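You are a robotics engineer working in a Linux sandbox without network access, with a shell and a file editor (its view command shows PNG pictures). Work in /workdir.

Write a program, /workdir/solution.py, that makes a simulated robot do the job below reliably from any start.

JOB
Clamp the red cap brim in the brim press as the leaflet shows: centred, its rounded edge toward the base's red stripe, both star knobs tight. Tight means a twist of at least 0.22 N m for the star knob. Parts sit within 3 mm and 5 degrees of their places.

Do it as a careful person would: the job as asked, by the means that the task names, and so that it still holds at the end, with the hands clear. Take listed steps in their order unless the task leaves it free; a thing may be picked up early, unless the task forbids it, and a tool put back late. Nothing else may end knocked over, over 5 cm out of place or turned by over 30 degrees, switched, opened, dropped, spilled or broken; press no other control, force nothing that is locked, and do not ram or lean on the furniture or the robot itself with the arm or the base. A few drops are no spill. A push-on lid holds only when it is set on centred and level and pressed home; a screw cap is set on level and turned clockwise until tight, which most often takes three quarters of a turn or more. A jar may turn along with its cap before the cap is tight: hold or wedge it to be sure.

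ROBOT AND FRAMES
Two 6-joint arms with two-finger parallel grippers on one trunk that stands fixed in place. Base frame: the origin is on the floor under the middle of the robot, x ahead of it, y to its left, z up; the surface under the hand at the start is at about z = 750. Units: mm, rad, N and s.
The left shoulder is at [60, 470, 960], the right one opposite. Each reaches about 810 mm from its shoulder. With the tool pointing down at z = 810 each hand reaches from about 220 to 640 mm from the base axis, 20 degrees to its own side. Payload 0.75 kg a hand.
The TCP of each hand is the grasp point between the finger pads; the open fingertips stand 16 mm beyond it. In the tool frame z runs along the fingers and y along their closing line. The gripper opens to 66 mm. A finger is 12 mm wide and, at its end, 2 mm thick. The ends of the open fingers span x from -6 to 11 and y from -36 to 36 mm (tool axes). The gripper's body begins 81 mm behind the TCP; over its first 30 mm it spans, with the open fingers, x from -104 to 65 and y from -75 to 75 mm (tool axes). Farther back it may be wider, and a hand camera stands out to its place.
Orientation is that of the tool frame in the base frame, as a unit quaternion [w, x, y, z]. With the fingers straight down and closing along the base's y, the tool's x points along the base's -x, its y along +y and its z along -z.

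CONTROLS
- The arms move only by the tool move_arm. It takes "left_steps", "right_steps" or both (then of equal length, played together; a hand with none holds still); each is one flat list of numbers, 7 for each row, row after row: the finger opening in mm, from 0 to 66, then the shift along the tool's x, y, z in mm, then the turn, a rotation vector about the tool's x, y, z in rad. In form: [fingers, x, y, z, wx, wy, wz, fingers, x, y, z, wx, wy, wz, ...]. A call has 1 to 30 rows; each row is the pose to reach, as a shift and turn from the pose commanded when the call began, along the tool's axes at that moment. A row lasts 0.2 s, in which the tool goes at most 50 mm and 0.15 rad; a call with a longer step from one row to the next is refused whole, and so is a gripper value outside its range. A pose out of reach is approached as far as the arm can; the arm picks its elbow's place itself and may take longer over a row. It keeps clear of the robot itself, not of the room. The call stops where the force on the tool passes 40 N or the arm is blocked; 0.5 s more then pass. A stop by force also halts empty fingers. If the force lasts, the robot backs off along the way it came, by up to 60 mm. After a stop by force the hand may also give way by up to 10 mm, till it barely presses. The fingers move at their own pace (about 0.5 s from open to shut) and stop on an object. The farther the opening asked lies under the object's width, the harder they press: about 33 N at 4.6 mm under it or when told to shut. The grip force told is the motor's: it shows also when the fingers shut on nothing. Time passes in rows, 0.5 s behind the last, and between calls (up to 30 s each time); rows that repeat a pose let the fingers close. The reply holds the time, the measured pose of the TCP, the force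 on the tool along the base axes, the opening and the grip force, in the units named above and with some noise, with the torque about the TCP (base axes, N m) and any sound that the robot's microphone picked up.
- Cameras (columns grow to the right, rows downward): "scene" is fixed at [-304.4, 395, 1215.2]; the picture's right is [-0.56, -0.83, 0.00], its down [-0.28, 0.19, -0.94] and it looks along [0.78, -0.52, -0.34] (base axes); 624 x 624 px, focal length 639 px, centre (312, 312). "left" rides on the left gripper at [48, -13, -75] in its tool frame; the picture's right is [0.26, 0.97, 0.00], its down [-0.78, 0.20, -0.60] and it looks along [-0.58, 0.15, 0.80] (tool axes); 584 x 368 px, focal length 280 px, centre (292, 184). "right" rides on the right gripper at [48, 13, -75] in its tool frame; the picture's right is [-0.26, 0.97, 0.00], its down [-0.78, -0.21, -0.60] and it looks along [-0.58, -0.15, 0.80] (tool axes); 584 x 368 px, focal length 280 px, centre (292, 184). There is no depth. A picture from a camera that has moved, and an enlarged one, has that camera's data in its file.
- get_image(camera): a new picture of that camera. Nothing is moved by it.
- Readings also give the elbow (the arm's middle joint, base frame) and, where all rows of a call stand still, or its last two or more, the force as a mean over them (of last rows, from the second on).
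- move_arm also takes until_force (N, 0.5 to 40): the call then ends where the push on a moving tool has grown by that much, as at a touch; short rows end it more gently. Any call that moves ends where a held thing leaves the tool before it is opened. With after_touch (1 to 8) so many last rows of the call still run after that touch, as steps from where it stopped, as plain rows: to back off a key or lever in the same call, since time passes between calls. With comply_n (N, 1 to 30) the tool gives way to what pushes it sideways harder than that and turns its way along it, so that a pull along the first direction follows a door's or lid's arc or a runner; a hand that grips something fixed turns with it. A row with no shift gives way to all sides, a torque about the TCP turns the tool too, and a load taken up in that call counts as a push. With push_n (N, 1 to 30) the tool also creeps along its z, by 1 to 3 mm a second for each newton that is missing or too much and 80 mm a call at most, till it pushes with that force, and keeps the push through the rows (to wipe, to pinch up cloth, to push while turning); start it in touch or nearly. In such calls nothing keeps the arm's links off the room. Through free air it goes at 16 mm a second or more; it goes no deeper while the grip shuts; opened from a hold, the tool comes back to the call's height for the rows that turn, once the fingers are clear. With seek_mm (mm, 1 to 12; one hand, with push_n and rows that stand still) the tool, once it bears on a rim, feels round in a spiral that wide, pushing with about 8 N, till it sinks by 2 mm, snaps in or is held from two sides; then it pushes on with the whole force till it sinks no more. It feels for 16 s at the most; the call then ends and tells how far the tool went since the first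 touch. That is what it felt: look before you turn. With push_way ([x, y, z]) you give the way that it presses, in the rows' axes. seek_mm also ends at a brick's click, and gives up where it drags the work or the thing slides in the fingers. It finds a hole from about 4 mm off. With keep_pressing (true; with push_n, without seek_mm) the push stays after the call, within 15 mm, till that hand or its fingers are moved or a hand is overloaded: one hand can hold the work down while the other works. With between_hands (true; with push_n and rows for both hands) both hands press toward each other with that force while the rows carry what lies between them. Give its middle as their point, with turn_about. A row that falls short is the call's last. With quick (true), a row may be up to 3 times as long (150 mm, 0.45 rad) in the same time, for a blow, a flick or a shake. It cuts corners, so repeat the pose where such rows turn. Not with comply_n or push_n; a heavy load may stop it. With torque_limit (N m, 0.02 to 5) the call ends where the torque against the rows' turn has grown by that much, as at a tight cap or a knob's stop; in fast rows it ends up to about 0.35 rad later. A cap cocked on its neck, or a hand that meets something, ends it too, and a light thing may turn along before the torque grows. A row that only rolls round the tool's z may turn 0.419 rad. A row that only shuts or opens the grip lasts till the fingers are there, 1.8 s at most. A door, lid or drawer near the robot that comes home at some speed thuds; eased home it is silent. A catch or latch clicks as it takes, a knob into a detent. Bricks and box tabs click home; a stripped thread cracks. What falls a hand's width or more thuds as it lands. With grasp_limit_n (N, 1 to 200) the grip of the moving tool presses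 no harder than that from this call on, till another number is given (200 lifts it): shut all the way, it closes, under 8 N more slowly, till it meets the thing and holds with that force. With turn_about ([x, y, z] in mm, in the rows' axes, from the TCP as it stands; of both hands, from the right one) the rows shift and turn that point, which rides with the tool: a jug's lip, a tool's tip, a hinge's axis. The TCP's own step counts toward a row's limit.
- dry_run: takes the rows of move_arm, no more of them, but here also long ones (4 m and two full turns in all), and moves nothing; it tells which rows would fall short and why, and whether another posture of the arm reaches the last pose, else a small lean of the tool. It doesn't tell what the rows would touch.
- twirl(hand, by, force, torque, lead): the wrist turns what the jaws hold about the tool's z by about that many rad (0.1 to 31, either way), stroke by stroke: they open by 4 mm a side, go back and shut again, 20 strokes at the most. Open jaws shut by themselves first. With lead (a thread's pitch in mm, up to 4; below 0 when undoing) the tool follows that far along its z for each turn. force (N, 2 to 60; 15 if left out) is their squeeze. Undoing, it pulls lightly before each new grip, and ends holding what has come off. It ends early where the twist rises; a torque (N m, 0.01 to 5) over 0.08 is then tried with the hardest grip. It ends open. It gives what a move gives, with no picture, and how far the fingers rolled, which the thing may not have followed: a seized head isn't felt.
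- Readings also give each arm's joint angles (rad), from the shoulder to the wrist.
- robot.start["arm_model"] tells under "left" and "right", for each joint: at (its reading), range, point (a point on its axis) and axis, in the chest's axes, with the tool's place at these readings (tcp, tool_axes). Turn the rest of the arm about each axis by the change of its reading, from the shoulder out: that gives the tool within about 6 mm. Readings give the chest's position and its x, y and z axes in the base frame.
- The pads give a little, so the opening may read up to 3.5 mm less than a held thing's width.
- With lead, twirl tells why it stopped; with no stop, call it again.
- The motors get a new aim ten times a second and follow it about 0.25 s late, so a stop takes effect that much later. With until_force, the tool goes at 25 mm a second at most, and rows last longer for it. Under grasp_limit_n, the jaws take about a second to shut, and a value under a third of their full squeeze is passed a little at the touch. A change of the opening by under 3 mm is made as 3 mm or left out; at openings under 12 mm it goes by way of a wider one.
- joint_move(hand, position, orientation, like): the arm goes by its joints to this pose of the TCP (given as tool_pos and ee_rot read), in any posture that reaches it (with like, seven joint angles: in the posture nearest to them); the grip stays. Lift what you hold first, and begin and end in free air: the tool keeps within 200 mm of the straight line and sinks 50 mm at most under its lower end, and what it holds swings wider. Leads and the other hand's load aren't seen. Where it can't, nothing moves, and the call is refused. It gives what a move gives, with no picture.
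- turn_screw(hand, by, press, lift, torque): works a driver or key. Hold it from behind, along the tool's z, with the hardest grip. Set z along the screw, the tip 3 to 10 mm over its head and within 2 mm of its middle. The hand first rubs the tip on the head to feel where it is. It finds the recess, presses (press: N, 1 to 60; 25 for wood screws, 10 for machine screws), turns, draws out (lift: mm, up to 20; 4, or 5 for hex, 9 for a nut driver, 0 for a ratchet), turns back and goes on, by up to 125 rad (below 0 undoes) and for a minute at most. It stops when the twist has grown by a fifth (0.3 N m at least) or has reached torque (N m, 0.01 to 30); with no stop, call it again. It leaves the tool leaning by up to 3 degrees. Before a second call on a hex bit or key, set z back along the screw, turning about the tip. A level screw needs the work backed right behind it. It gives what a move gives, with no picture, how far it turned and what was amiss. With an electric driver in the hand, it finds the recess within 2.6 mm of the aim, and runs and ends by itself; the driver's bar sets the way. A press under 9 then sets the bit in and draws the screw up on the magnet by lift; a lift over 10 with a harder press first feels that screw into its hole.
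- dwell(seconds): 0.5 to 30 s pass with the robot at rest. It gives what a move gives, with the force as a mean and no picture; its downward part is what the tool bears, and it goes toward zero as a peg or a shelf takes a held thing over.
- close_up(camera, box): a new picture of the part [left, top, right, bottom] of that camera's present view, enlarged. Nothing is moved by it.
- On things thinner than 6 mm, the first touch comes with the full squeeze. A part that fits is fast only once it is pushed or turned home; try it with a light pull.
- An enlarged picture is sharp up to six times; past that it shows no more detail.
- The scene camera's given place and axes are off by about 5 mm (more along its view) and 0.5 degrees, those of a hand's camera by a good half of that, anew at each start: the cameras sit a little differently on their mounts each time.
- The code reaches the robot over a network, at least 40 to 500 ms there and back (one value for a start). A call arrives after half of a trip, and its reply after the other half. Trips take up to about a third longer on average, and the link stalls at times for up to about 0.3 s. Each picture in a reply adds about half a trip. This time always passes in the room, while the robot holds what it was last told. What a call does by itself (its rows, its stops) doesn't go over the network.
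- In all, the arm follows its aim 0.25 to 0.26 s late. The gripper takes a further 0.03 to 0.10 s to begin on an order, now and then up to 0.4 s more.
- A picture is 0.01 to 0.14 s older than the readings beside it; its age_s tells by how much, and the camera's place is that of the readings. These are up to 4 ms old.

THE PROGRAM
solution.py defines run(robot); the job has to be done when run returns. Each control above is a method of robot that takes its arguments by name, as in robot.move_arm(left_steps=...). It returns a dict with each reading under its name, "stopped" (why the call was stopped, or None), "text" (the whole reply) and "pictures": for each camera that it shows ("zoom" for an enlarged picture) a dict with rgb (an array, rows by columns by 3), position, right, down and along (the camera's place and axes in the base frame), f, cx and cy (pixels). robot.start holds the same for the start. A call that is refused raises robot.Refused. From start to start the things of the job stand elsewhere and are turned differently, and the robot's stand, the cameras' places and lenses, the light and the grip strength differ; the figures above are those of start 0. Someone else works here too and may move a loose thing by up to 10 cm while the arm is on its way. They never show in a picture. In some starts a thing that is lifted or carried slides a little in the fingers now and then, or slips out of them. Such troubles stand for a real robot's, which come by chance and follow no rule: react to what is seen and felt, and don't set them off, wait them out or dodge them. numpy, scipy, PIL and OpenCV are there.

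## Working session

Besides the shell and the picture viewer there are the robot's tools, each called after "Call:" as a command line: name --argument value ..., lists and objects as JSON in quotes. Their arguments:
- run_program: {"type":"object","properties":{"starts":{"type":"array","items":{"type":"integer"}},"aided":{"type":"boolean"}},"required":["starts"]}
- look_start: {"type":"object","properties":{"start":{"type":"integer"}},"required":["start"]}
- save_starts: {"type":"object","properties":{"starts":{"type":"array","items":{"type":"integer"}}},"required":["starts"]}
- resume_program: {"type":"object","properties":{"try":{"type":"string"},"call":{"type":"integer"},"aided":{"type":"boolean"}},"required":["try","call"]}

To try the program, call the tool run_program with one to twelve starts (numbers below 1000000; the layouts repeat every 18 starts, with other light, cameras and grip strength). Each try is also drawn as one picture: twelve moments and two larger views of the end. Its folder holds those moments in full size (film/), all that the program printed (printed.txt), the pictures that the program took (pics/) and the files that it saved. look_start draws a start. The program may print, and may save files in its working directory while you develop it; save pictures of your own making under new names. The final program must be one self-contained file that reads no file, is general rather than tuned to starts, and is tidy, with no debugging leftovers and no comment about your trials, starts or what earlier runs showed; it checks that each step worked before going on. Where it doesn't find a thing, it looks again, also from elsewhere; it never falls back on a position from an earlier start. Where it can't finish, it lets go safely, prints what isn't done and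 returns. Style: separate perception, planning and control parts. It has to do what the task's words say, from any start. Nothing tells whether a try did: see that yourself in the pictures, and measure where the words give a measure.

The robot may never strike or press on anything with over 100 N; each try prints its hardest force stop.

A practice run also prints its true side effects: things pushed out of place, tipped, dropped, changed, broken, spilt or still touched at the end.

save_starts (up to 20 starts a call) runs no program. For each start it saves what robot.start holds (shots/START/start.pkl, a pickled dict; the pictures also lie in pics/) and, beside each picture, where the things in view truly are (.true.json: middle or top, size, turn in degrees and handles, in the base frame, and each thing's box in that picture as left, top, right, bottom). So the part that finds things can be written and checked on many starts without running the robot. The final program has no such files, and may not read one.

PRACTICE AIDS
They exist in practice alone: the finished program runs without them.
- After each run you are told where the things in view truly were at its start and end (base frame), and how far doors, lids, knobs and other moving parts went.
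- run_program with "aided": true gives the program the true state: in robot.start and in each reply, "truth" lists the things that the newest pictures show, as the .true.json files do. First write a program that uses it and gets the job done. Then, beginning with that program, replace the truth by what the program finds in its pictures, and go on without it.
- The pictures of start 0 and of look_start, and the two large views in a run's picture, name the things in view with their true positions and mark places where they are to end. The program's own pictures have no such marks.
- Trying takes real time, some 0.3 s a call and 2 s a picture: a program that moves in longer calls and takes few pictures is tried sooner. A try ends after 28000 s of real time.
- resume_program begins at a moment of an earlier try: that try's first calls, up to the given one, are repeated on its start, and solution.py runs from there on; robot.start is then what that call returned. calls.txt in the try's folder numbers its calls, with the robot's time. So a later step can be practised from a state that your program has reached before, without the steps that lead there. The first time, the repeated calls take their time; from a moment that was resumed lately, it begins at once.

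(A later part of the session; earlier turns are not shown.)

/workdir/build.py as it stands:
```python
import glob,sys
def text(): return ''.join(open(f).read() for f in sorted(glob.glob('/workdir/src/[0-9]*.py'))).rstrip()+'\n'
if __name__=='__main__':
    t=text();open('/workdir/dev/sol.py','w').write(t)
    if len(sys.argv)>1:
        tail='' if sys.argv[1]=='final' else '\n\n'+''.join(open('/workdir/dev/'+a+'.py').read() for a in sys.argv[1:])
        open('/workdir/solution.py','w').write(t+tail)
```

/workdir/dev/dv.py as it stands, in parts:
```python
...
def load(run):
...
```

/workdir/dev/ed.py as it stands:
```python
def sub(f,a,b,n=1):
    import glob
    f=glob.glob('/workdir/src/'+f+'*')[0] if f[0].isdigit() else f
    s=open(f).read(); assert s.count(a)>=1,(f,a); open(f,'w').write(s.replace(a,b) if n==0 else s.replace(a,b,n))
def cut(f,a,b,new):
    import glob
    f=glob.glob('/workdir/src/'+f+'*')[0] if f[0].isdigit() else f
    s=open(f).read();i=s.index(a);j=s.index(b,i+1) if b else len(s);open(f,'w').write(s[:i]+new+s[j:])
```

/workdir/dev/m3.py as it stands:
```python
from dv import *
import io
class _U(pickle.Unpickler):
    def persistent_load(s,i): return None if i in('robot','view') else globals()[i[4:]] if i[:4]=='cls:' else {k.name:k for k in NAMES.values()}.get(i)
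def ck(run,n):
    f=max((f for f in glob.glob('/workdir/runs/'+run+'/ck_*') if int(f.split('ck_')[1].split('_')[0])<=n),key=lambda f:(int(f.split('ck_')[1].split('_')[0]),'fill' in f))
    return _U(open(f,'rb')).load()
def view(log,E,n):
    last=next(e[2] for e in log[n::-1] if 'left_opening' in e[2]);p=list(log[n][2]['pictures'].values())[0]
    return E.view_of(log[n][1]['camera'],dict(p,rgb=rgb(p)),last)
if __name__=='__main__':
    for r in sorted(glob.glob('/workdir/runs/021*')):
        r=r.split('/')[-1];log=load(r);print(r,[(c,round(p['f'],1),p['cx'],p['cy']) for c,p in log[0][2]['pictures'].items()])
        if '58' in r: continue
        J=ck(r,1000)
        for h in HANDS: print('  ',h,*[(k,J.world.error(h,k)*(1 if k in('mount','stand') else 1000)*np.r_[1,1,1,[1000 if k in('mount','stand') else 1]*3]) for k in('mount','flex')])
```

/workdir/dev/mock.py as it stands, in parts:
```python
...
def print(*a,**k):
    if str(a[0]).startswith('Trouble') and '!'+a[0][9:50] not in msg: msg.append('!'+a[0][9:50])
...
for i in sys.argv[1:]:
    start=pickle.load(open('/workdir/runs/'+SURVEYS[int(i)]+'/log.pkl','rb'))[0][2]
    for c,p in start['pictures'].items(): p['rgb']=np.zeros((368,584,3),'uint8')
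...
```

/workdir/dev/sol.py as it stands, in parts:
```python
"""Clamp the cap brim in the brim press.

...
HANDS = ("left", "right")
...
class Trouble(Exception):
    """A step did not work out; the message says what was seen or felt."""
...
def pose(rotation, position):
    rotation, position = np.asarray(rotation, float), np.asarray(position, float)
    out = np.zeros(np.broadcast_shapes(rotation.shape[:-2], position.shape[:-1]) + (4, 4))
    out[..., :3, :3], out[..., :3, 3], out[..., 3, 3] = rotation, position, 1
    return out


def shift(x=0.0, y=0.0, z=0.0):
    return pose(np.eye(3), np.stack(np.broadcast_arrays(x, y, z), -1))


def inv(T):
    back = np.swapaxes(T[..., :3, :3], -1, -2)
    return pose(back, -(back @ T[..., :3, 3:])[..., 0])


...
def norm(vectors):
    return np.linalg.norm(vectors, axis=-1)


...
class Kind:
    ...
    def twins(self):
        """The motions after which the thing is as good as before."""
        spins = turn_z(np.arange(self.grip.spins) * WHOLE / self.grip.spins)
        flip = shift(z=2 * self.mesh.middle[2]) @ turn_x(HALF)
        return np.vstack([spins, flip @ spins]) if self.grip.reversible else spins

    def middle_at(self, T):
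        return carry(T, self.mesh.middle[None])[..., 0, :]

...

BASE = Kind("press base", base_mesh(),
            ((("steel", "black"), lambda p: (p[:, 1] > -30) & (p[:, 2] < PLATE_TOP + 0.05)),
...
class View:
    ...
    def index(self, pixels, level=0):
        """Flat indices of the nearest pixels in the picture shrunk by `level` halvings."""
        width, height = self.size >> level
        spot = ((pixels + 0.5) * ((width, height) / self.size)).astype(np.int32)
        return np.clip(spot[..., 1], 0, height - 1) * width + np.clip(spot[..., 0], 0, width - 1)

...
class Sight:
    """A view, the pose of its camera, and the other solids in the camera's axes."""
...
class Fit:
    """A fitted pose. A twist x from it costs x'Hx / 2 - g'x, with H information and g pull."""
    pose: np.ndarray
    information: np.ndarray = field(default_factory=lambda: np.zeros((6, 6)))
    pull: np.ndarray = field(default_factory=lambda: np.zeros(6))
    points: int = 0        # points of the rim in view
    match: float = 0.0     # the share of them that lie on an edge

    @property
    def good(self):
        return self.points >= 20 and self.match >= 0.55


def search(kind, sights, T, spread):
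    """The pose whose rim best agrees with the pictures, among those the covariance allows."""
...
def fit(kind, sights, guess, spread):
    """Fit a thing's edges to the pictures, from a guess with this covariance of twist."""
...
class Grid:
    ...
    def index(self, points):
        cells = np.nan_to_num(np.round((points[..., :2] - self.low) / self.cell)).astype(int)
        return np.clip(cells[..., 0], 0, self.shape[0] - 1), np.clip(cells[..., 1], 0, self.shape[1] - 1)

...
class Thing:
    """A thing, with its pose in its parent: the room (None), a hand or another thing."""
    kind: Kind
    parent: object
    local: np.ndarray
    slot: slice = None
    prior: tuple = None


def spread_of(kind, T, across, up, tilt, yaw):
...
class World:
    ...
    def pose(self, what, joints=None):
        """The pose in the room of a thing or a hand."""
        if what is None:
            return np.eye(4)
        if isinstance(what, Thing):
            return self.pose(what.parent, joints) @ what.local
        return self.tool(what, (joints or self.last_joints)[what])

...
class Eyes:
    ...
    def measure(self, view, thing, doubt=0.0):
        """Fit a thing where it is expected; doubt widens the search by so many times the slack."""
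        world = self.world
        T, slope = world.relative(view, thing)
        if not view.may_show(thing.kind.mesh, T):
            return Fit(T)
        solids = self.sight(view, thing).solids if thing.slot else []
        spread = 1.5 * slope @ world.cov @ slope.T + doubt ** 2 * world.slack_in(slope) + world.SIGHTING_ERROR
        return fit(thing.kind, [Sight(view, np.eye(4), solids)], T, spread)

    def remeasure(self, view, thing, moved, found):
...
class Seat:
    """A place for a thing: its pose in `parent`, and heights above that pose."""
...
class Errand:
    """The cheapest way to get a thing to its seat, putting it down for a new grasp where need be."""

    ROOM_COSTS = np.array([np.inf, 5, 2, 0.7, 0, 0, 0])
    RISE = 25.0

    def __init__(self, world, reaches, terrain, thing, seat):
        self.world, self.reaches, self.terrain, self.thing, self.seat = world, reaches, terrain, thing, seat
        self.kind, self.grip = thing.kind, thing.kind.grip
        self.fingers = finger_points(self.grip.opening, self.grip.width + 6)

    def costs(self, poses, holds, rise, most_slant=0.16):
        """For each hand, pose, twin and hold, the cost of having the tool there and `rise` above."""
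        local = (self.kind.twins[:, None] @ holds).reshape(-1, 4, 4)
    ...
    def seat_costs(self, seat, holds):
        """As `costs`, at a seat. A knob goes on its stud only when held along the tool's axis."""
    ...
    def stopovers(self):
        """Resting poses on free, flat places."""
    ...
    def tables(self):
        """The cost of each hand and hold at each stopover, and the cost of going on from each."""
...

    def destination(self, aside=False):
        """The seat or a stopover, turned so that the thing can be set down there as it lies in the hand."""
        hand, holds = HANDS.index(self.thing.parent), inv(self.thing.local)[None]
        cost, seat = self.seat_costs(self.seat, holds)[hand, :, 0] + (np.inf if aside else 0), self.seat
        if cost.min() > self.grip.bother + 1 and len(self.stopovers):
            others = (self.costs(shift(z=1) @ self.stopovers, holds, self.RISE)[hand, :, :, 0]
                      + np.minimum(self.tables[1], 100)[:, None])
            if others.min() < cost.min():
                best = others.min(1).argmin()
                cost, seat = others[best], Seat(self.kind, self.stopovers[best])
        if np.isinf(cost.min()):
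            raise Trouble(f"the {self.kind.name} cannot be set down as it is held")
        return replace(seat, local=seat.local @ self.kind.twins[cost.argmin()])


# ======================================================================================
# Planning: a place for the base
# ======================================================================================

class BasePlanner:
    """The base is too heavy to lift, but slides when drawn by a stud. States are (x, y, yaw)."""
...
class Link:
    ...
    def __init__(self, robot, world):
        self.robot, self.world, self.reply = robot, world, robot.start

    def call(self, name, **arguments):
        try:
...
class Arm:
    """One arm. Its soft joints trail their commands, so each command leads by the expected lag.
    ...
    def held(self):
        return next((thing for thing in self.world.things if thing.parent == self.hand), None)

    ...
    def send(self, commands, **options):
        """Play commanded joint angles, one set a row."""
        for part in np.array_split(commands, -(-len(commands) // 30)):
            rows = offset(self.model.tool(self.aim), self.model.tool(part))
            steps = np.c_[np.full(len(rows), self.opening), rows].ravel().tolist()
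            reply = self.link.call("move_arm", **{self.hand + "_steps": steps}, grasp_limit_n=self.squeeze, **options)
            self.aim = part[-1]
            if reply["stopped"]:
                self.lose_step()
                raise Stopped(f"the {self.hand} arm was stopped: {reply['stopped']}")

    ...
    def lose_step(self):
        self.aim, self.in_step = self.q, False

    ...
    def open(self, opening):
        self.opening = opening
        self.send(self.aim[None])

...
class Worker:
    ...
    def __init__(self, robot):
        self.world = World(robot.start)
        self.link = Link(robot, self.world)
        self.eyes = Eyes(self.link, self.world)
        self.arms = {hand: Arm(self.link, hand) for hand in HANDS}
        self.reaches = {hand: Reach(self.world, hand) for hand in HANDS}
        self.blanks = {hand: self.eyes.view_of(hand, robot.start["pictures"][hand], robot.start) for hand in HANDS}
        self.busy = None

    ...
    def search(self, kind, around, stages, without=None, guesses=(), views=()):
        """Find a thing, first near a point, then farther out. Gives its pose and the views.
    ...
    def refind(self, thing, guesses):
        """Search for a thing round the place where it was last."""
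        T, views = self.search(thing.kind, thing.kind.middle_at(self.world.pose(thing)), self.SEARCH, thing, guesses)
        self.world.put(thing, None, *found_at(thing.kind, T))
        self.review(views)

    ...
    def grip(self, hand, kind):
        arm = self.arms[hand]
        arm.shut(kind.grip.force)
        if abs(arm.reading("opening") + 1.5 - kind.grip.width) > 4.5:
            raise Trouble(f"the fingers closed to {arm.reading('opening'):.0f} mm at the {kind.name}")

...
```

View /workdir/v/a.png

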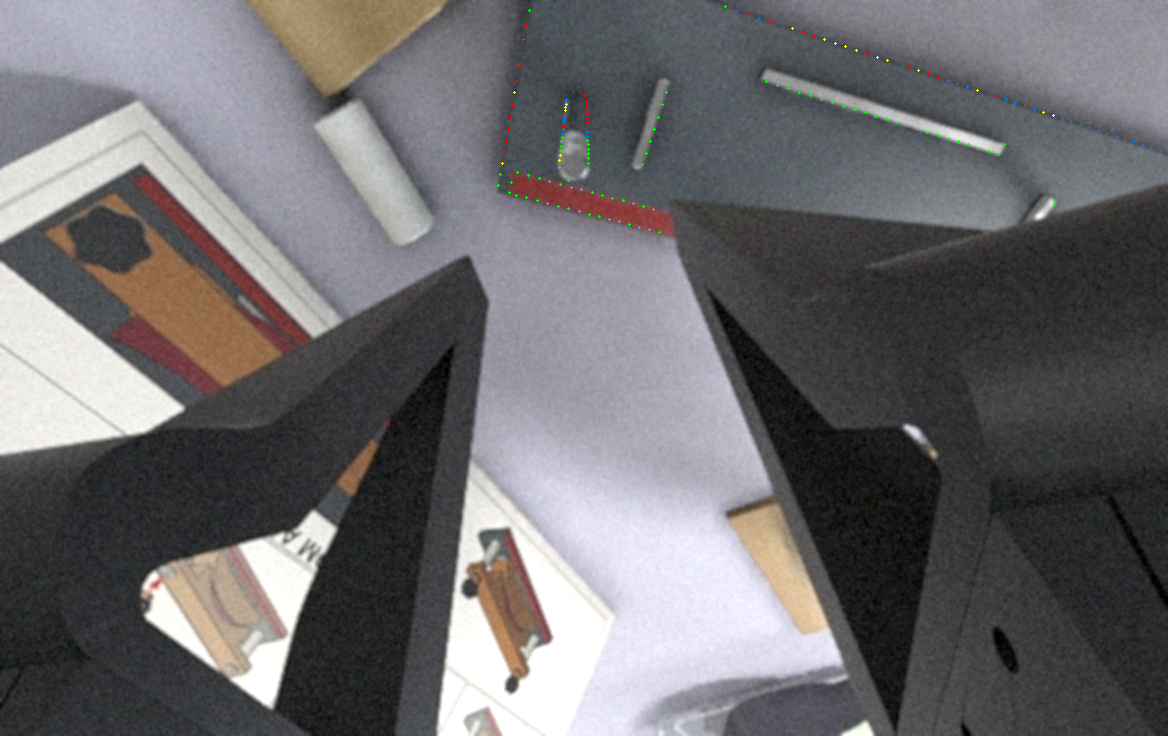

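```bash
cd /workdir/dev; cat > t2.py <<'EOF'
import glob,re,numpy as np,sys
np.set_printoptions(precision=1,suppress=True,linewidth=200)
for run in sorted(sum([glob.glob('/workdir/runs/%s*'%a) for a in sys.argv[1:]],[])):
    out=[]
    for h in('left','right'):
        M=[]
        for l in open(run+'/trace.txt'):
            m=re.search(r'at %s \[(.*?)\] miss \[(.*?)\]'%h,l)
            if m: M.append([float(x) for x in (m.group(1)+' '+m.group(2)).split()])
        M=np.array(M);M=M[(np.abs(M[:,3:]).max(1)<7)&(M[:,2]<960)]
        if len(M)>10:
            E=M[:,3:];out.append('%s n%3d mean %s sd %s dsd %s'%(h[0],len(M),np.median(E,0),E.std(0),np.diff(E,axis=0).std(0)))
    print(run[-11:],*out,sep=' | ')
EOF
python t2.py 023 024
```

```text
023_start61 | l n 79 mean [-0.6  0.  -0.3] sd [1.7 1.2 0.9] dsd [1.9 1.5 1.1] | r n274 mean [-0.1 -0.1 -0.4] sd [1.1 1.  1.2] dsd [1.6 1.4 1.8]
023_start62 | l n 63 mean [ 0.3  0.  -0.1] sd [0.9 0.6 2.3] dsd [1.3 0.8 3.7] | r n 93 mean [-0.1 -0.1 -0.1] sd [0.7 0.7 0.9] dsd [1.  1.  1.3]
023_start63 | r n 12 mean [-0.4  0.2  0.3] sd [0.9 0.7 0.7] dsd [1.2 1.1 1.2]
023_start64 | l n 25 mean [ 0.5 -0.1 -0.5] sd [1.1 0.8 1.5] dsd [1.6 1.1 2.1] | r n106 mean [ 0.3  0.9 -0.2] sd [0.9 1.  1.1] dsd [1.3 1.3 1.5]
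023_start65 | l n125 mean [ 0.  -0.2  0.2] sd [0.8 0.9 1.3] dsd [1.2 1.3 1.9] | r n 72 mean [-0.9 -0.1 -0.3] sd [1.9 1.1 1.6] dsd [1.9 1.5 1.9]
023_start66 | l n 50 mean [ 0.2  0.2 -0.4] sd [0.7 0.8 1.6] dsd [1.1 1.2 2.9] | r n 66 mean [-0.3 -0.1 -0.5] sd [1.1 1.1 1.6] dsd [1.6 1.3 2. ]
024_start67 | l n 23 mean [ 0.2  0.2 -0.1] sd [1.1 0.8 1.9] dsd [1.7 1.1 2.4] | r n 83 mean [ 0.   0.  -0.4] sd [1.1 1.  1.8] dsd [1.6 1.6 2.8]
024_start68 | l n 60 mean [ 0.8 -0.1 -0.4] sd [1.1 0.8 2.1] dsd [1.4 1.2 3.3] | r n 70 mean [-0.1 -0.4 -0.3] sd [1.1 0.7 1.2] dsd [1.4 1.  1.7]
024_start69 | l n 14 mean [-0.3  0.2 -0.3] sd [0.7 0.7 1.7] dsd [1.2 0.9 2. ] | r n 12 mean [-0.3  0.1 -0.6] sd [0.5 0.8 1.2] dsd [0.8 1.2 1.9]
024_start70 | l n 39 mean [ 0.  -0.1 -0.1] sd [0.8 0.8 1. ] dsd [1.  1.1 1.4] | r n 55 mean [ 1.3  0.9 -3. ] sd [1.2 1.2 2.4] dsd [1.7 1.5 2.7]
024_start71 | l n 57 mean [-0.1  0.2 -0.2] sd [1.1 0.9 1.4] dsd [1.5 1.2 2. ] | r n 54 mean [-0.4 -0.3 -0.5] sd [1.6 1.2 1.9] dsd [2.  1.7 2.9]
024_start72 | l n 14 mean [-0.3  0.2 -0.8] sd [1.2 0.8 1.5] dsd [1.4 1.2 2.3] | r n 93 mean [-0.4 -0.1 -0.8] sd [1.2 0.9 1.8] dsd [1.5 1.2 2.5]
```

```bash
cd /workdir; grep "at right\|Trouble\|TAKE\|SET_DOWN" runs/024_start70/trace.txt | awk -F'[][ ]' '$2>=20 && $2<=200' | cut -c1-130 | head -56; cat dev/div.py
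```

```text
[21 52s]   at right [ 449.4 -229.8 1009.2] miss [-0.6  0.2 -0.8] tilt 28 F [-5.8, -3.9, -1.3] op 66.0
[23 59s]   at right [ 449.7 -228.6 1010.6] miss [-0.3  1.4  0.6] tilt 29 F [2.8, 2.1, -1.9] op 66.0
[25 62s]   at right [ 379.7 -169.5 1009.5] miss [-0.3  0.5 -0.5] tilt 28 F [-5.0, -7.5, -2.7] op 66.0
[27 70s]   at right [ 450.1  -49.7 1009.4] miss [ 0.1  0.3 -0.6] tilt 29 F [0.3, -0.6, 0.8] op 66.0
[29 72s]   at right [ 520.  -171.1 1009.8] miss [-0.  -1.1 -0.2] tilt 29 F [9.3, 4.3, 0.5] op 66.0
[31 77s]   at right [ 301.1 -438.4 1109.1] miss [ 1.1  1.6 -0.9] tilt 0 F [5.2, 1.2, 3.0] op 66.0
[63 183s] PRINT Trouble: the left arm was stopped: stopped in row 23 (left hand): the held thing left the tool; the commanded pose
[73 208s]   at right [463.1 -55.3 908.5] miss [ 1.  -0.4 -5.4] tilt 11 F [-10.6, -9.0, -0.9] op 36.0
[75 211s]   at right [460.2 -42.6 847. ] miss [ 2.7 -0.3 -2.4] tilt 11 F [1.1, 1.4, 2.5] op 36.0
[77 214s]   at right [455.3 -31.5 793.3] miss [ 1.4  0.3 -3.1] tilt 11 F [-8.6, -7.6, 2.3] op 36.0
[79 218s]   at right [420.  -73.8 785.8] miss [ 17.8 -12.1  -7.3] tilt 11 F [15.8, 8.1, -8.2] op 7.3
[82 223s]   at right [422.9 -72.5 865.5] miss [ 1.4  0.1 -2.2] tilt 11 F [-0.4, -0.6, -3.5] op 36.3
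[83 226s]   at right [310.8 -45.3 915.7] miss [ 0.8  1.2 -4.3] tilt 14 F [-6.1, -11.1, -1.0] op 66.0
[85 231s]   at right [382.8  14.5 917.7] miss [ 2.8  1.  -2.3] tilt 29 F [5.6, 10.0, 0.3] op 66.0
[88 241s]   at right [313.6  73.7 917. ] miss [ 3.6  0.2 -3. ] tilt 28 F [-5.4, -8.3, -0.4] op 66.0
[89 241s] TAKE left lower mould 
[90 251s]   at right [ 301.7 -438.3 1109.6] miss [ 2.   1.5 -0.6] tilt 0 F [4.4, 0.9, 3.1] op 66.0
[98 263s] SET_DOWN lower mould lower mould
[105 275s] TAKE left brim 
[113 290s] SET_DOWN brim brim
[128 316s] TAKE left brim 
[136 331s] SET_DOWN brim brim
[147 349s] TAKE right sleeve 
[149 358s]   at right [ 527.6 -174.2  892.6] miss [ 1.3 -1.3 -3.8] tilt 0 F [-10.6, -5.9, -1.3] op 40.0
[151 361s]   at right [ 528.2 -173.3  843.9] miss [ 1.5 -0.2 -3. ] tilt 1 F [0.6, 0.6, 2.6] op 40.0
[153 364s]   at right [ 525.1 -173.1  801.1] miss [-1.5  0.4 -5.3] tilt 1 F [-7.1, -3.5, 1.7] op 40.0
[153 364s] PRINT Trouble: the fingers came to rest 6 mm from their place at the sleeve.
[154 366s]   at right [ 525.2 -173.   887.2] miss [ 0.1  0.3 -3.9] tilt 1 F [-0.8, -0.3, -4.1] op 40.0
[155 368s]   at right [ 521.7 -225.2  917.2] miss [ 1.8  0.3 -2.8] tilt 0 F [12.8, 5.4, 0.1] op 66.0
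[157 372s]   at right [ 452.3 -165.5  918.6] miss [ 2.4 -0.2 -1.4] tilt 0 F [9.7, 6.1, -0.1] op 66.0
[158 372s] TAKE right sleeve 
[159 378s]   at right [ 527.8 -175.3  891.5] miss [ 1.7 -1.5 -4.9] tilt 1 F [-11.8, -6.3, -1.0] op 40.0
[161 381s]   at right [ 528.2 -173.3  844. ] miss [ 1.7  0.2 -2.9] tilt 0 F [1.2, 0.8, 2.6] op 40.0
[163 383s]   at right [ 527.1 -172.9  802.8] miss [ 0.5  0.6 -3.7] tilt 0 F [0.7, -1.1, 1.2] op 40.0
[165 387s]   at right [ 528.  -172.5  847.3] miss [ 0.9  0.1 -4.8] tilt 1 F [0.2, -0.9, -5.0] op 18.6
[166 387s] SET_DOWN sleeve sleeve
[167 392s]   at right [419.3 -68.8 904.9] miss [ 1.   2.  -8.3] tilt 1 F [2.0, 2.1, 0.6] op 18.6
[169 396s]   at right [419.6 -69.4 877. ] miss [ 1.3  0.8 -2.1] tilt 0 F [0.7, 0.9, 3.1] op 18.6
[171 399s]   at right [418.9 -69.4 809.2] miss [ 0.7  1.  -2.8] tilt 1 F [0.7, 0.2, 2.4] op 18.3
[173 402s]   at right [419.2 -68.9 847.4] miss [ 0.7  0.7 -4.4] tilt 1 F [0.0, -0.4, -3.8] op 36.3
[174 402s] TAKE right sleeve 
[175 407s]   at right [ 271.3 -174.5  890.3] miss [ 2.5  1.8 -3.5] tilt 14 F [2.1, 1.9, 1.6] op 40.3
[177 410s]   at right [ 281.7 -174.2  843.7] miss [ 0.6  2.2 -2.3] tilt 14 F [0.0, 1.3, 3.7] op 40.3
[179 413s]   at right [ 291.3 -175.1  804.5] miss [ 0.2  1.2 -2.1] tilt 15 F [0.1, 1.3, 2.5] op 40.3
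[181 416s]   at right [ 292.7 -175.7  851.1] miss [ 0.3 -0.2 -2.9] tilt 14 F [0.3, 0.3, -4.8] op 18.1
[182 416s] SET_DOWN sleeve sleeve
[183 421s]   at right [285.7 110.1 908.5] miss [ 0.1 -0.3 -7.2] tilt 14 F [-2.8, -8.9, 0.3] op 18.1
[185 424s]   at right [288.2 113.2 887.4] miss [1.9 2.8 6.3] tilt 15 F [2.1, 3.5, 11.4] op 18.1
[186 426s]   at right [288.5 114.1 919.3] miss [0.5 1.6 4.2] tilt 16 F [-2.6, -6.4, -3.5] op 18.1
[188 430s]   at right [286.8 110.9 877.6] miss [ 2.5  0.5 -3.3] tilt 18 F [0.6, 1.5, 2.7] op 18.1
[190 433s]   at right [286.8 110.7 810.1] miss [ 1.9  1.  -3.3] tilt 19 F [-0.1, -2.2, 5.0] op 18.1
[192 436s]   at right [286.9 112.8 849.8] miss [-0.   1.7 -4.9] tilt 19 F [0.1, 0.0, -4.0] op 36.2
[194 440s]   at right [313.3  17.  918.2] miss [ 3.   2.8 -1.9] tilt 17 F [3.7, 11.2, -0.1] op 66.0
[196 444s]   at right [383.2  74.2 916.5] miss [ 3.1 -0.  -3.6] tilt 29 F [-8.7, -10.8, -0.9] op 66.0
[197 444s] TAKE right upper mould 
[198 450s]   at right [ 431.3 -270.5  890.3] miss [ 1.9  1.1 -2.8] tilt 0 F [6.7, 3.2, -1.6] op 60.0
from m3 import *
for run in sys.argv[1:]:
  log=load(run)
  for h in HANDS:
    K=Kinematics(log[0][2],h);T=None;bad=0
    for i,e in enumerate(log):
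        if e[0]=='joint_move' and e[1]['hand']==h: T=pose(Rotation.from_quat(np.roll(e[1]['orientation'],-1)).as_matrix(),e[1]['position']);bad=0
        if e[0]=='move_arm' and h+'_steps' in e[1] and 'refused' not in e[2]:
            R=np.reshape(e[1][h+'_steps'],(-1,7));Ts=T@nudge(R[:,1:]);T=Ts[-1]
            if e[2]['stopped']: T=K.tool(K.read(e[2]))
            elif np.abs(K.solve(T)-K.read(e[2])).max()>.09 and not bad:
                bad=1;print(run,h,i,len(R),'cmd',K.solve(T),'read',K.read(e[2]),e[2]['text'].split('chest axes')[1][60:200]);Q=K.solve(Ts);print('   min',Q.min(0),'max',Q.max(0))
```

```bash
cd /workdir; cat > /tmp/e.py <<'EOF'
import sys;sys.path.insert(0,'/workdir/dev')
from ed import *
sub('60','''        self.robot, self.world, self.reply = robot, world, robot.start
''','''        self.robot, self.world, self.reply = robot, world, robot.start
        self.arms = {hand: Arm(self, hand) for hand in HANDS}
''')
sub('60','''                self.lose_step()
                raise Stopped''','''                for arm in self.link.arms.values():   # a stop resets the commands of both
                    arm.lose_step()
                raise Stopped''')
sub('65','''        self.arms = {hand: Arm(self.link, hand) for hand in HANDS}
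''','''        self.arms = self.link.arms
''')
cut('50','    def destination(self, aside=False):','\n\n# =====','''    def destination(self, aside=False):
        """The seat or a stopover, so turned and with such a drop that the thing can be let go there as it is held."""
        hand, holds = HANDS.index(self.thing.parent), inv(self.thing.local)[None]
        options = [(np.inf, None, 0)]
        for lift in self.LIFTS:
            if not aside and self.seat.drop + lift <= self.seat.entry - 2:
                seat = replace(self.seat, drop=self.seat.drop + lift)
                cost = self.seat_costs(seat, holds)[hand, :, 0] + lift
                options.append((cost.min(), seat, cost.argmin()))
        if min(option[0] for option in options) > self.grip.bother + 1 and len(self.stopovers):
            for lift in self.LIFTS:
                cost = self.costs(shift(z=1 + lift) @ self.stopovers, holds, self.RISE)[hand, :, :, 0]
                cost += np.minimum(self.tables[1], 100)[:, None] + lift
                best, twin = np.unravel_index(cost.argmin(), cost.shape)
                options.append((cost.min(), Seat(self.kind, self.stopovers[best], drop=1 + lift), twin))
        _, seat, twin = min(options, key=lambda option: option[0])
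        if seat is None:
            raise Trouble(f"the {self.kind.name} cannot be set down as it is held")
        return replace(seat, local=seat.local @ self.kind.twins[twin])
''')
sub('50','''    RISE = 25.0
''','''    RISE, LIFTS = 25.0, (0, 2, 4, 7)
''')
sub('30','''    match: float = 0.0     # the share of them that lie on an edge
''','''    match: float = 0.0     # the share of them that lie on an edge
    enough: float = 0.55
''')
sub('30','self.match >= 0.55','self.match >= self.enough')
sub('35','''    prior: tuple = None
''','''    prior: tuple = None
    plainness: float = 1.0   # how well its edges show in this light
''')
sub('40','''        return fit(thing.kind, [Sight(view, np.eye(4), solids)], T, spread)
''','''        found = fit(thing.kind, [Sight(view, np.eye(4), solids)], T, spread)
        return replace(found, enough=found.enough * thing.plainness)
''')
sub('65','''        """Search for a thing round the place where it was last."""
        T, views = self.search(thing.kind, thing.kind.middle_at(self.world.pose(thing)), self.SEARCH, thing, guesses)
''','''        """Search for a thing round the place where it was last. If it is still there, it is hard to see."""
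        last = thing.kind.middle_at(self.world.pose(thing))
        T, views = self.search(thing.kind, last, self.SEARCH, thing, guesses)
        if norm(thing.kind.middle_at(T) - last) < 3:
            thing.plainness = max(thing.plainness - 0.25, 0.5)
''')
EOF
python /tmp/e.py; cat dev/ed.py; python build.py; grep -n "plainness" src/*.py | wc -l; python -c "
import cv2;im=cv2.imread('runs/024_start72/film.png');print(im.shape);h=im.shape[0];cv2.imwrite('v/a.png',im[h-im.shape[1]//2:])"
```

```text
def sub(f,a,b,n=1):
    import glob
    f=glob.glob('/workdir/src/'+f+'*')[0] if f[0].isdigit() else f
    s=open(f).read(); assert s.count(a)>=1,(f,a); open(f,'w').write(s.replace(a,b) if n==0 else s.replace(a,b,n))
def cut(f,a,b,new):
    import glob
    f=glob.glob('/workdir/src/'+f+'*')[0] if f[0].isdigit() else f
    s=open(f).read();i=s.index(a);j=s.index(b,i+1) if b else len(s);open(f,'w').write(s[:i]+new+s[j:])
3
(1000, 1280, 3)
```

View /workdir/v/a.png

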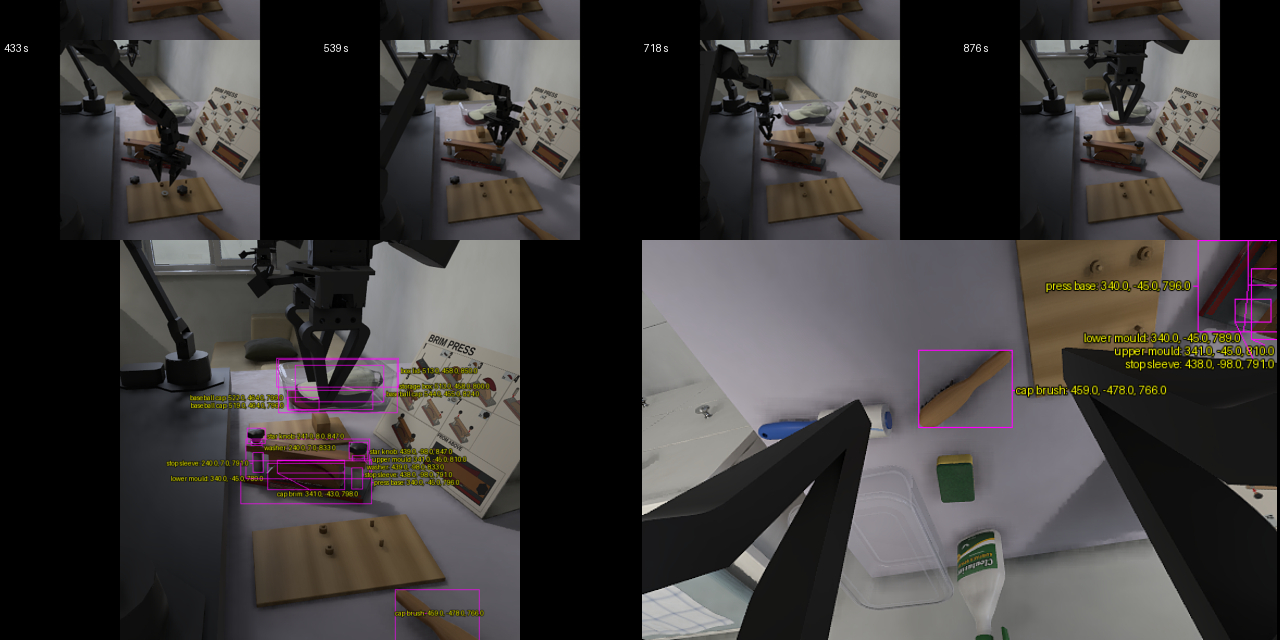

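```bash
cd /workdir/dev; cat > br.py <<'EOF'
"""python br.py 024 : brim believed vs true (aided)"""
import glob,re,numpy as np,sys,pickle
np.set_printoptions(precision=1,suppress=True,linewidth=200)
for run in sorted(sum([glob.glob('/workdir/runs/%s*'%a) for a in sys.argv[1:]],[])):
    try: log=pickle.load(open(run+'/log.pkl','rb'))
    except Exception: continue
    T={};S=[]
    for e in log:
        for t in e[2].get('truth',[]): T[t['name']]=t
        if 'cap brim' in T and 'press base' in T:
            b,c=T['press base'],T['cap brim'];a=np.radians(b['yaw']);d=np.subtract(c['centre'],b['centre'])
            S.append('%.1f,%.1f,%d'%(d[0]*np.cos(a)+d[1]*np.sin(a),-d[0]*np.sin(a)+d[1]*np.cos(a)-5,(c['yaw']-b['yaw']+180)%360-180))
        else: S.append('')
    out=[]
    for l in open(run+'/trace.txt'):
        m=re.match(r'\[(\d+) .*miss brim \[(.*?)\] \[(.*?)\]',l)
        if m:
            v=[float(x) for x in (m.group(2)+' '+m.group(3)).split()]
            if abs(v[0])+abs(v[1])<15 and int(m.group(1))<len(S): out.append('%s:(%.1f,%.1f,%d)/(%s)'%(m.group(1),v[0],v[1],v[5],S[int(m.group(1))]))
    o={x.split(':')[0]:x for x in out}
    print(run[-11:],*o.values())
EOF
python br.py 021 023 024
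```

```text
021_start55 124:(-0.9,0.8,0)/(-0.1,-0.0,0) 129:(-1.0,0.5,0)/(-0.1,-0.0,0) 161:(-0.8,0.8,0)/(-0.1,-0.0,0) 165:(-0.8,0.5,0)/(-0.1,-0.0,0) 185:(-0.9,0.3,0)/(-0.7,0.8,0) 189:(-1.1,0.8,0)/(-0.7,0.8,0) 423:(-0.6,-1.3,0)/(-0.8,0.8,0)
021_start56 129:(0.6,-0.6,0)/(0.3,-0.0,0) 134:(0.3,-0.5,0)/(0.3,-0.0,0) 204:(0.5,-0.7,0)/(1.0,-0.7,0) 209:(0.4,-0.6,0)/(1.0,-0.7,0) 230:(0.4,-0.5,0)/(1.0,-0.7,0) 234:(0.5,-0.3,0)/(1.0,-0.7,0) 550:(-0.9,-0.4,0)/(-0.7,-0.6,0)
021_start57 99:(0.4,1.7,0)/(-0.1,0.8,0) 104:(0.3,1.9,0)/(-0.1,0.8,0) 109:(0.3,1.9,0)/(-0.1,0.8,0) 124:(-0.2,1.2,0)/(-1.0,1.3,0) 129:(-0.4,1.4,0)/(-1.0,1.3,0) 193:(-0.4,1.2,0)/(-1.0,1.3,0) 198:(-0.8,1.4,0)/(-1.0,1.3,0) 224:(-0.8,1.2,0)/(-1.0,1.3,0) 229:(-1.6,1.4,0)/(-1.0,1.3,0) 492:(-0.9,1.8,0)/(-0.5,2.2,0)
021_start58
021_start59 120:(-0.7,-2.1,0)/(-1.9,-1.5,1) 124:(-1.2,-1.0,0)/(-1.9,-1.5,1) 237:(-0.9,-0.7,0)/(-1.0,-1.0,1) 241:(-0.8,-0.9,0)/(-1.0,-1.0,1)
021_start60 94:(0.6,1.2,0)/(0.1,1.4,1) 99:(0.2,1.4,0)/(0.1,1.4,1) 182:(0.3,1.2,0)/(-0.7,0.8,0) 186:(0.3,1.2,0)/(-0.7,0.8,0) 202:(0.2,1.1,0)/(-0.7,0.8,0) 206:(-0.0,1.3,0)/(-0.7,0.8,0)
023_start61 146:(0.4,-0.7,0)/(0.6,-0.9,0) 150:(0.3,-1.2,0)/(0.6,-0.9,0) 183:(0.2,-0.9,0)/(0.6,-0.9,0) 188:(-0.1,-1.2,0)/(0.6,-0.9,0) 210:(-0.1,-0.7,0)/(0.6,-0.9,0) 216:(0.4,-0.9,0)/(0.6,-0.9,0)
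023_start62 224:(0.5,-1.4,0)/(-0.5,-1.4,0) 230:(0.0,-1.2,0)/(-0.5,-1.4,0) 262:(-0.0,-1.3,0)/(-0.5,-1.4,0) 266:(-0.3,-1.5,0)/(-0.5,-1.4,0) 293:(-0.4,-1.2,0)/(-0.5,-1.4,0) 297:(0.3,-0.7,0)/(-0.5,-1.4,0)
023_start63
023_start64
023_start65 128:(-0.7,-1.2,0)/(-0.7,-1.5,0) 132:(-0.8,-1.2,0)/(-0.7,-1.5,0) 166:(-0.6,-1.2,0)/(-0.0,-0.8,0) 171:(-1.2,-1.0,0)/(-0.0,-0.8,0)
023_start66 108:(-0.3,-0.3,0)/(-1.8,-0.3,0) 112:(-1.0,-0.1,0)/(-1.8,-0.3,0) 157:(-1.0,-0.1,0)/(-1.8,-0.3,0) 162:(-1.2,-0.2,0)/(-1.8,-0.3,0) 178:(-1.4,-0.3,0)/(-1.1,-1.6,0) 182:(-1.2,-0.3,0)/(-1.1,-1.6,0) 430:(-0.8,0.1,0)/(-0.4,0.4,0)
024_start67 89:(-0.7,0.2,0)/(1.6,-0.2,0) 93:(1.4,0.4,0)/(1.6,-0.2,0) 126:(1.3,0.4,0)/(1.6,-0.2,0) 130:(1.2,0.2,0)/(1.6,-0.2,0) 146:(1.2,0.2,0)/(1.6,-0.2,0) 150:(1.2,0.5,0)/(1.6,-0.2,0) 405:(-0.0,2.0,0)/(0.9,0.6,0)
024_start68 116:(-0.5,1.1,0)/(-1.1,0.6,0) 120:(-0.9,1.0,0)/(-1.1,0.6,0) 153:(-0.7,1.1,0)/(-1.1,0.6,0) 157:(-1.2,1.4,0)/(-1.1,0.6,0) 173:(-1.4,1.3,0)/(-1.1,0.6,0) 177:(-1.4,1.2,0)/(-1.1,0.6,0) 444:(-0.7,2.8,0)/(-1.2,2.0,0)
024_start69
024_start70 120:(1.3,0.6,0)/(-0.5,2.8,-1) 124:(0.1,2.4,-1)/(-0.5,2.8,-1) 128:(0.1,2.5,-1)/(-0.5,2.8,-1) 143:(0.8,1.1,0)/(-0.3,1.4,0) 147:(0.4,1.1,0)/(-0.3,1.4,0) 193:(0.2,1.0,0)/(-0.3,1.4,0) 197:(0.4,0.8,0)/(-0.3,1.4,0) 235:(0.3,1.0,0)/(-1.3,-1.6,0) 239:(0.4,-0.1,0)/(-1.3,-1.6,0)
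024_start71 124:(0.4,0.3,0)/(-0.3,1.1,1) 128:(-0.1,0.3,0)/(-0.3,1.1,1) 161:(-0.1,0.3,0)/(-0.3,1.1,1) 166:(-0.2,0.4,0)/(-0.3,1.1,1) 183:(-0.1,0.5,0)/(-0.3,1.1,1) 188:(-0.3,1.2,0)/(-0.3,1.1,1) 421:(-0.4,-1.2,0)/(-0.5,-1.9,0)
024_start72 107:(0.9,-0.7,0)/(0.4,-1.4,1) 112:(0.7,-1.1,0)/(0.4,-1.4,1) 144:(0.2,-1.5,0)/(0.4,-1.4,1) 148:(0.7,-1.4,0)/(0.4,-1.4,1) 180:(0.7,-1.4,0)/(0.4,-1.4,1) 184:(0.6,-1.4,0)/(0.4,-1.4,1) 412:(0.4,-2.0,0)/(-0.1,-2.8,0)
```

```bash
cd /workdir/dev; cat > t3.py <<'EOF'
import glob,re,numpy as np,sys,pickle
for run in sys.argv[1:]:
    log=pickle.load(open('/workdir/runs/'+run+'/log.pkl','rb'));T={};last=None;print(run)
    for i,e in enumerate(log):
        for t in e[2].get('truth',[]): T[t['name']]=t
        if i>110:
            s=' '.join('%s%s%d'%(n[:3],[int(v) for v in T[n]['centre']],T[n]['yaw']) for n in('press base','lower mould','cap brim','upper mould') if n in T and (i>160 or n[0]!='u')).replace(', ',',')
            if s!=last and i>160: print(' ',i,s)
            last=s
print(T['cap brim'])
EOF
python t3.py 024_start71 024_start72 | cut -c1-260 | awk 'NR%2==1 || /start/' | head -50
```

```text
024_start71
  173 pre[343,44,796]7 low[342,44,789]-173 cap[342,50,798]8 upp[401,-191,780]-3
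  175 pre[343,44,796]7 low[342,44,789]-173 cap[342,50,798]8 upp[400,-193,830]-3
  177 pre[343,44,796]7 low[342,44,789]-173 cap[342,50,798]8 upp[340,45,859]8
  180 pre[343,44,796]7 low[342,44,789]-173 cap[342,50,798]8 upp[342,44,814]7
  202 pre[343,44,796]7 low[342,44,789]-173 cap[342,50,798]8 upp[343,44,810]7
  218 pre[343,44,796]7 low[342,44,789]-173 cap[342,50,798]8 upp[342,44,810]7
  233 pre[343,44,796]7 low[342,43,789]-172 cap[342,48,798]8 upp[342,43,810]7
  235 pre[342,45,796]8 low[342,44,789]-172 cap[341,49,798]8 upp[341,44,810]8
  330 pre[342,44,796]9 low[342,43,789]-171 cap[341,48,798]9 upp[341,43,810]9
  356 pre[342,44,797]9 low[342,43,789]-171 cap[341,47,798]9 upp[341,43,810]9
  373 pre[342,43,797]9 low[342,42,789]-171 cap[341,47,798]9 upp[341,42,810]9
  375 pre[342,43,796]9 low[342,43,789]-171 cap[341,47,798]9 upp[341,42,810]9
  382 pre[342,43,796]9 low[342,43,789]-171 cap[341,47,798]9 upp[341,42,810]9
  384 pre[342,43,796]9 low[342,43,789]-171 cap[341,47,798]9 upp[341,42,810]9
  400 pre[342,43,796]9 low[341,42,789]-171 cap[341,46,798]9 upp[341,42,810]9
  407 pre[342,43,796]9 low[341,42,789]-171 cap[341,46,798]9 upp[341,42,810]9
024_start72
  161 pre[343,-40,796]-28 low[343,-40,789]152 cap[345,-37,798]-27 upp[342,-38,860]-28
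  163 pre[343,-40,796]-28 low[343,-40,789]152 cap[345,-37,798]-27 upp[340,-37,857]-28
  165 pre[343,-40,796]-28 low[343,-40,789]152 cap[345,-37,798]-27 upp[341,-39,835]-28
  168 pre[343,-40,796]-28 low[343,-40,789]152 cap[345,-37,798]-27 upp[343,-38,829]-28
  170 pre[343,-40,796]-28 low[343,-40,789]152 cap[345,-37,798]-27 upp[341,-39,859]-28
  173 pre[343,-40,796]-28 low[343,-40,789]152 cap[345,-37,798]-27 upp[338,-36,857]-28
  175 pre[343,-40,796]-28 low[343,-40,789]152 cap[345,-37,798]-27 upp[344,-39,828]-27
  178 pre[343,-40,796]-28 low[343,-40,789]152 cap[345,-37,798]-27 upp[343,-39,810]-28
  212 pre[343,-40,796]-28 low[344,-40,789]152 cap[345,-37,798]-28 upp[344,-40,810]-28
  226 pre[343,-40,796]-28 low[344,-39,789]152 cap[345,-36,798]-28 upp[344,-40,810]-28
  229 pre[342,-41,796]-29 low[343,-41,789]151 cap[344,-38,798]-29 upp[343,-41,810]-29
  242 pre[342,-41,796]-29 low[343,-41,789]151 cap[344,-38,798]-29 upp[343,-41,810]-29
  248 pre[342,-41,796]-29 low[343,-41,789]151 cap[344,-38,798]-29 upp[343,-41,810]-29
  257 pre[342,-41,796]-29 low[343,-41,789]151 cap[344,-38,798]-29 upp[343,-41,810]-29
  265 pre[342,-41,796]-29 low[343,-41,789]151 cap[344,-38,798]-29 upp[343,-41,810]-29
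  279 pre[342,-41,796]-29 low[343,-41,789]151 cap[344,-39,798]-29 upp[343,-41,810]-29
  282 pre[342,-42,796]-29 low[342,-42,789]150 cap[344,-39,798]-30 upp[343,-42,810]-29
  295 pre[342,-42,797]-30 low[342,-42,789]150 cap[344,-40,798]-30 upp[343,-43,810]-29
  322 pre[342,-42,796]-30 low[342,-42,789]150 cap[344,-40,798]-30 upp[342,-43,810]-29
  326 pre[341,-43,796]-29 low[342,-44,789]151 cap[343,-41,798]-29 upp[342,-44,810]-29
  352 pre[341,-44,796]-29 low[341,-44,789]151 cap[343,-42,798]-29 upp[342,-44,810]-29
  361 pre[341,-44,796]-29 low[341,-44,789]151 cap[342,-42,798]-29 upp[341,-44,810]-28
  369 pre[340,-44,796]-29 low[341,-44,789]151 cap[342,-42,798]-29 upp[341,-44,810]-28
  375 pre[340,-44,796]-28 low[341,-45,789]152 cap[342,-42,798]-28 upp[341,-45,810]-28
  391 pre[340,-45,796]-28 low[340,-45,789]152 cap[342,-43,798]-28 upp[341,-45,810]-28
{'name': 'cap brim', 'centre': [341.0, -43.0, 798.0], 'size': [152.0, 68.0, 38.0], 'yaw': -28.0, 'tilt': 0, 'foot_top_z': [779.0, 817.0]}
```

```bash
cd /workdir/dev; cat > t3.py <<'EOF'
import glob,re,numpy as np,sys,pickle
run=sys.argv[1];a,b=map(int,sys.argv[2:4])
log=pickle.load(open('/workdir/runs/'+run+'/log.pkl','rb'));T={};last=None
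for i,e in enumerate(log[:b]):
    for t in e[2].get('truth',[]): T[t['name']]=t
    if i>=a and e[0]=='move_arm':
        s=' '.join('%s%s%d/%d'%(n[:3],[int(v) for v in T[n]['centre']],T[n]['yaw'],T[n]['tilt']) for n in('press base','lower mould','cap brim','upper mould')).replace(', ',',')
        h='left' if 'left_steps' in e[1] else 'right';R=np.reshape(e[1][h+'_steps'],(-1,7))
        print(i,h[0],len(R),R[-1].round(1)[[0,1,2,3,6]].tolist(),e[2][h+'_ft_force'],s if s!=last else '');last=s
EOF
python t3.py 024_start71 225 262 | sed 's/, /,/g'; grep "stroke\|twist" ../runs/024_start71/trace.txt | head -14 | cut -c1-130
```

```text
225 l 6 [56.0,3.6,-3.1,40.2,0.0] [0.1,-1.3,1.4] pre[343,44,796]7/0 low[342,44,789]-173/0 cap[342,50,798]8/0 upp[342,44,810]7/0
226 l 3 [0.0,0.0,0.0,0.0,0.0] [4.9,-9.2,4.4] 
227 l 6 [0.0,-2.5,-4.9,-67.8,0.0] [-0.1,-0.7,-4.5] 
229 l 11 [0.0,-114.0,189.9,-46.7,0.2] [2.7,-4.1,1.9] 
231 l 7 [0.0,2.2,-5.1,29.8,-0.0] [4.5,-2.8,9.2] pre[343,44,796]8/0 low[342,44,789]-172/0 cap[342,48,798]8/0 upp[342,43,810]7/0
232 l 1 [0.0,-3.5,2.7,-9.4,-0.0] [-0.8,1.6,3.8] 
233 l 18 [0.0,1.3,-2.2,0.3,2.4] [3.8,-4.5,6.7] pre[343,44,796]7/0 low[342,43,789]-172/0 cap[342,48,798]8/0 upp[342,43,810]7/0
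234 l 6 [0.0,1.2,1.5,-24.5,0.0] [-2.9,3.8,-13.6] pre[342,45,797]8/0 low[342,44,789]-172/0 cap[341,49,798]8/0 upp[342,44,810]8/0
235 l 3 [0.0,-1.7,-4.1,18.7,-0.0] [-0.8,2.1,-0.8] pre[342,45,796]8/0 low[342,44,789]-172/0 cap[341,49,798]8/0 upp[341,44,810]8/0
236 l 1 [51.0,0.0,0.0,0.0,0.0] [1.6,-2.8,-0.7] 
237 l 5 [51.0,1.1,1.2,-55.1,0.0] [-1.4,0.2,-3.8] 
239 l 17 [56.0,0.9,-4.8,-9.0,-2.0] [5.3,-6.1,2.2] 
240 l 17 [56.0,-3.2,0.9,7.7,-2.2] [-0.6,1.3,2.5] 
242 l 9 [56.0,3.1,4.6,36.6,0.0] [1.4,-1.8,2.4] 
244 l 8 [56.0,-6.2,-2.6,26.8,-0.0] [0.7,-0.9,2.2] 
245 l 3 [0.0,0.0,0.0,0.0,0.0] [8.0,-7.8,7.7] 
246 l 1 [0.0,2.9,-0.5,-9.1,0.0] [11.2,-10.8,2.4] 
247 l 30 [0.0,1.8,0.5,0.0,-2.1] [6.4,-6.5,2.7] 
248 l 1 [56.0,0.0,0.0,0.0,0.0] [7.9,-9.0,0.3] 
249 l 10 [56.0,0.0,0.0,0.0,2.3] [3.9,-4.2,0.7] 
251 l 1 [56.0,0.0,0.0,0.0,-0.2] [5.0,-5.4,0.3] 
252 l 3 [0.0,0.0,0.0,0.0,0.0] [5.1,-4.6,-0.2] pre[342,45,796]8/0 low[342,45,789]-172/0 cap[341,49,798]8/0 upp[341,44,810]8/0
253 l 1 [0.0,-1.3,-0.2,-0.2,0.0] [9.5,-9.7,3.3] 
254 l 16 [0.0,0.5,-1.4,-0.0,2.2] [5.8,-6.1,4.0] 
255 l 15 [0.0,0.4,-1.4,0.0,2.0] [0.5,-0.5,0.2] 
256 l 1 [56.0,0.0,0.0,0.0,0.0] [4.9,-4.7,-0.1] 
257 l 10 [56.0,0.0,0.0,0.0,2.3] [7.3,-8.3,-0.6] 
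259 l 1 [56.0,0.0,0.0,0.0,-0.2] [2.9,-4.0,-0.5] 
260 l 3 [0.0,0.0,0.0,0.0,0.0] [0.7,1.0,0.1] 
261 l 1 [0.0,-1.7,0.3,1.8,0.0] [7.1,-5.7,1.4] 
[247 612s] PRINT    stroke 4.17 0.12 [450.4  61.3 865.9] [6.4, -6.5, 2.7] 35.4 [-0.  -0.2  9.2] [[453.0, 61.0, 854.0], [333.0, -91
[255 631s] PRINT    stroke 4.2 0.14 [450.8  61.9 865.9] [0.5, -0.5, 0.2] 35.4 [-0.2 -0.2  8.1] [[453.0, 61.0, 853.0], [333.0, -91.
[262 649s] PRINT    stroke 4.18 0.11 [450.6  61.8 864.1] [-7.1, 8.8, 0.5] 35.4 [-0.2 -0.2  7.1] [[453.0, 61.0, 852.0], [333.0, -91
[270 668s] PRINT    stroke 4.19 0.13 [451.7  61.6 865.5] [-0.2, 0.3, -0.5] 35.4 [-0.1 -0.2  6.2] [[453.0, 61.0, 851.0], [333.0, -9
[278 687s] PRINT    stroke 4.19 0.11 [450.9  61.9 863.9] [-0.9, 0.5, -2.5] 35.4 [-0.1 -0.1  5.4] [[453.0, 61.0, 850.0], [333.0, -9
[286 706s] PRINT    stroke 4.19 0.1 [450.7  61.9 861.9] [-1.3, 1.0, -0.2] 35.4 [-0.1 -0.1  4.6] [[453.0, 61.0, 849.0], [333.0, -91
[294 727s] PRINT    stroke 4.19 0.1 [451.1  61.9 862.5] [-2.5, 2.3, -3.1] 35.4 [-0.1 -0.1  3.7] [[453.0, 61.0, 849.0], [333.0, -91
[301 745s] PRINT    stroke 4.19 0.1 [451.   62.  861.8] [5.3, -6.5, 0.9] 35.4 [-0.1 -0.1  2.9] [[453.0, 61.0, 848.0], [333.0, -91.
[310 762s] PRINT    twist 0.36 0.11 -0.13
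[311 763s] PRINT    twist 0.39 0.11 -0.08
[312 765s] PRINT    twist 0.48 0.11 -0.03
[312 765s] PRINT    stroke 1.97 0.48 [449.8  62.5 861.4] [-0.1, -1.0, -9.4] 35.4 [-0.1 -0.1  2. ] [[453.0, 61.0, 847.0], [333.0, -
[343 837s] PRINT    stroke 4.17 0.14 [230.   25.7 863.4] [1.0, -0.5, -1.2] 35.4 [0.3 0.4 8.7] [[453.0, 61.0, 847.0], [231.0, 26.0,
[351 855s] PRINT    stroke 4.17 0.15 [229.8  25.9 865.2] [2.7, 3.3, 2.3] 35.4 [0.4 0.1 8. ] [[453.0, 61.0, 847.0], [231.0, 26.0, 8
```

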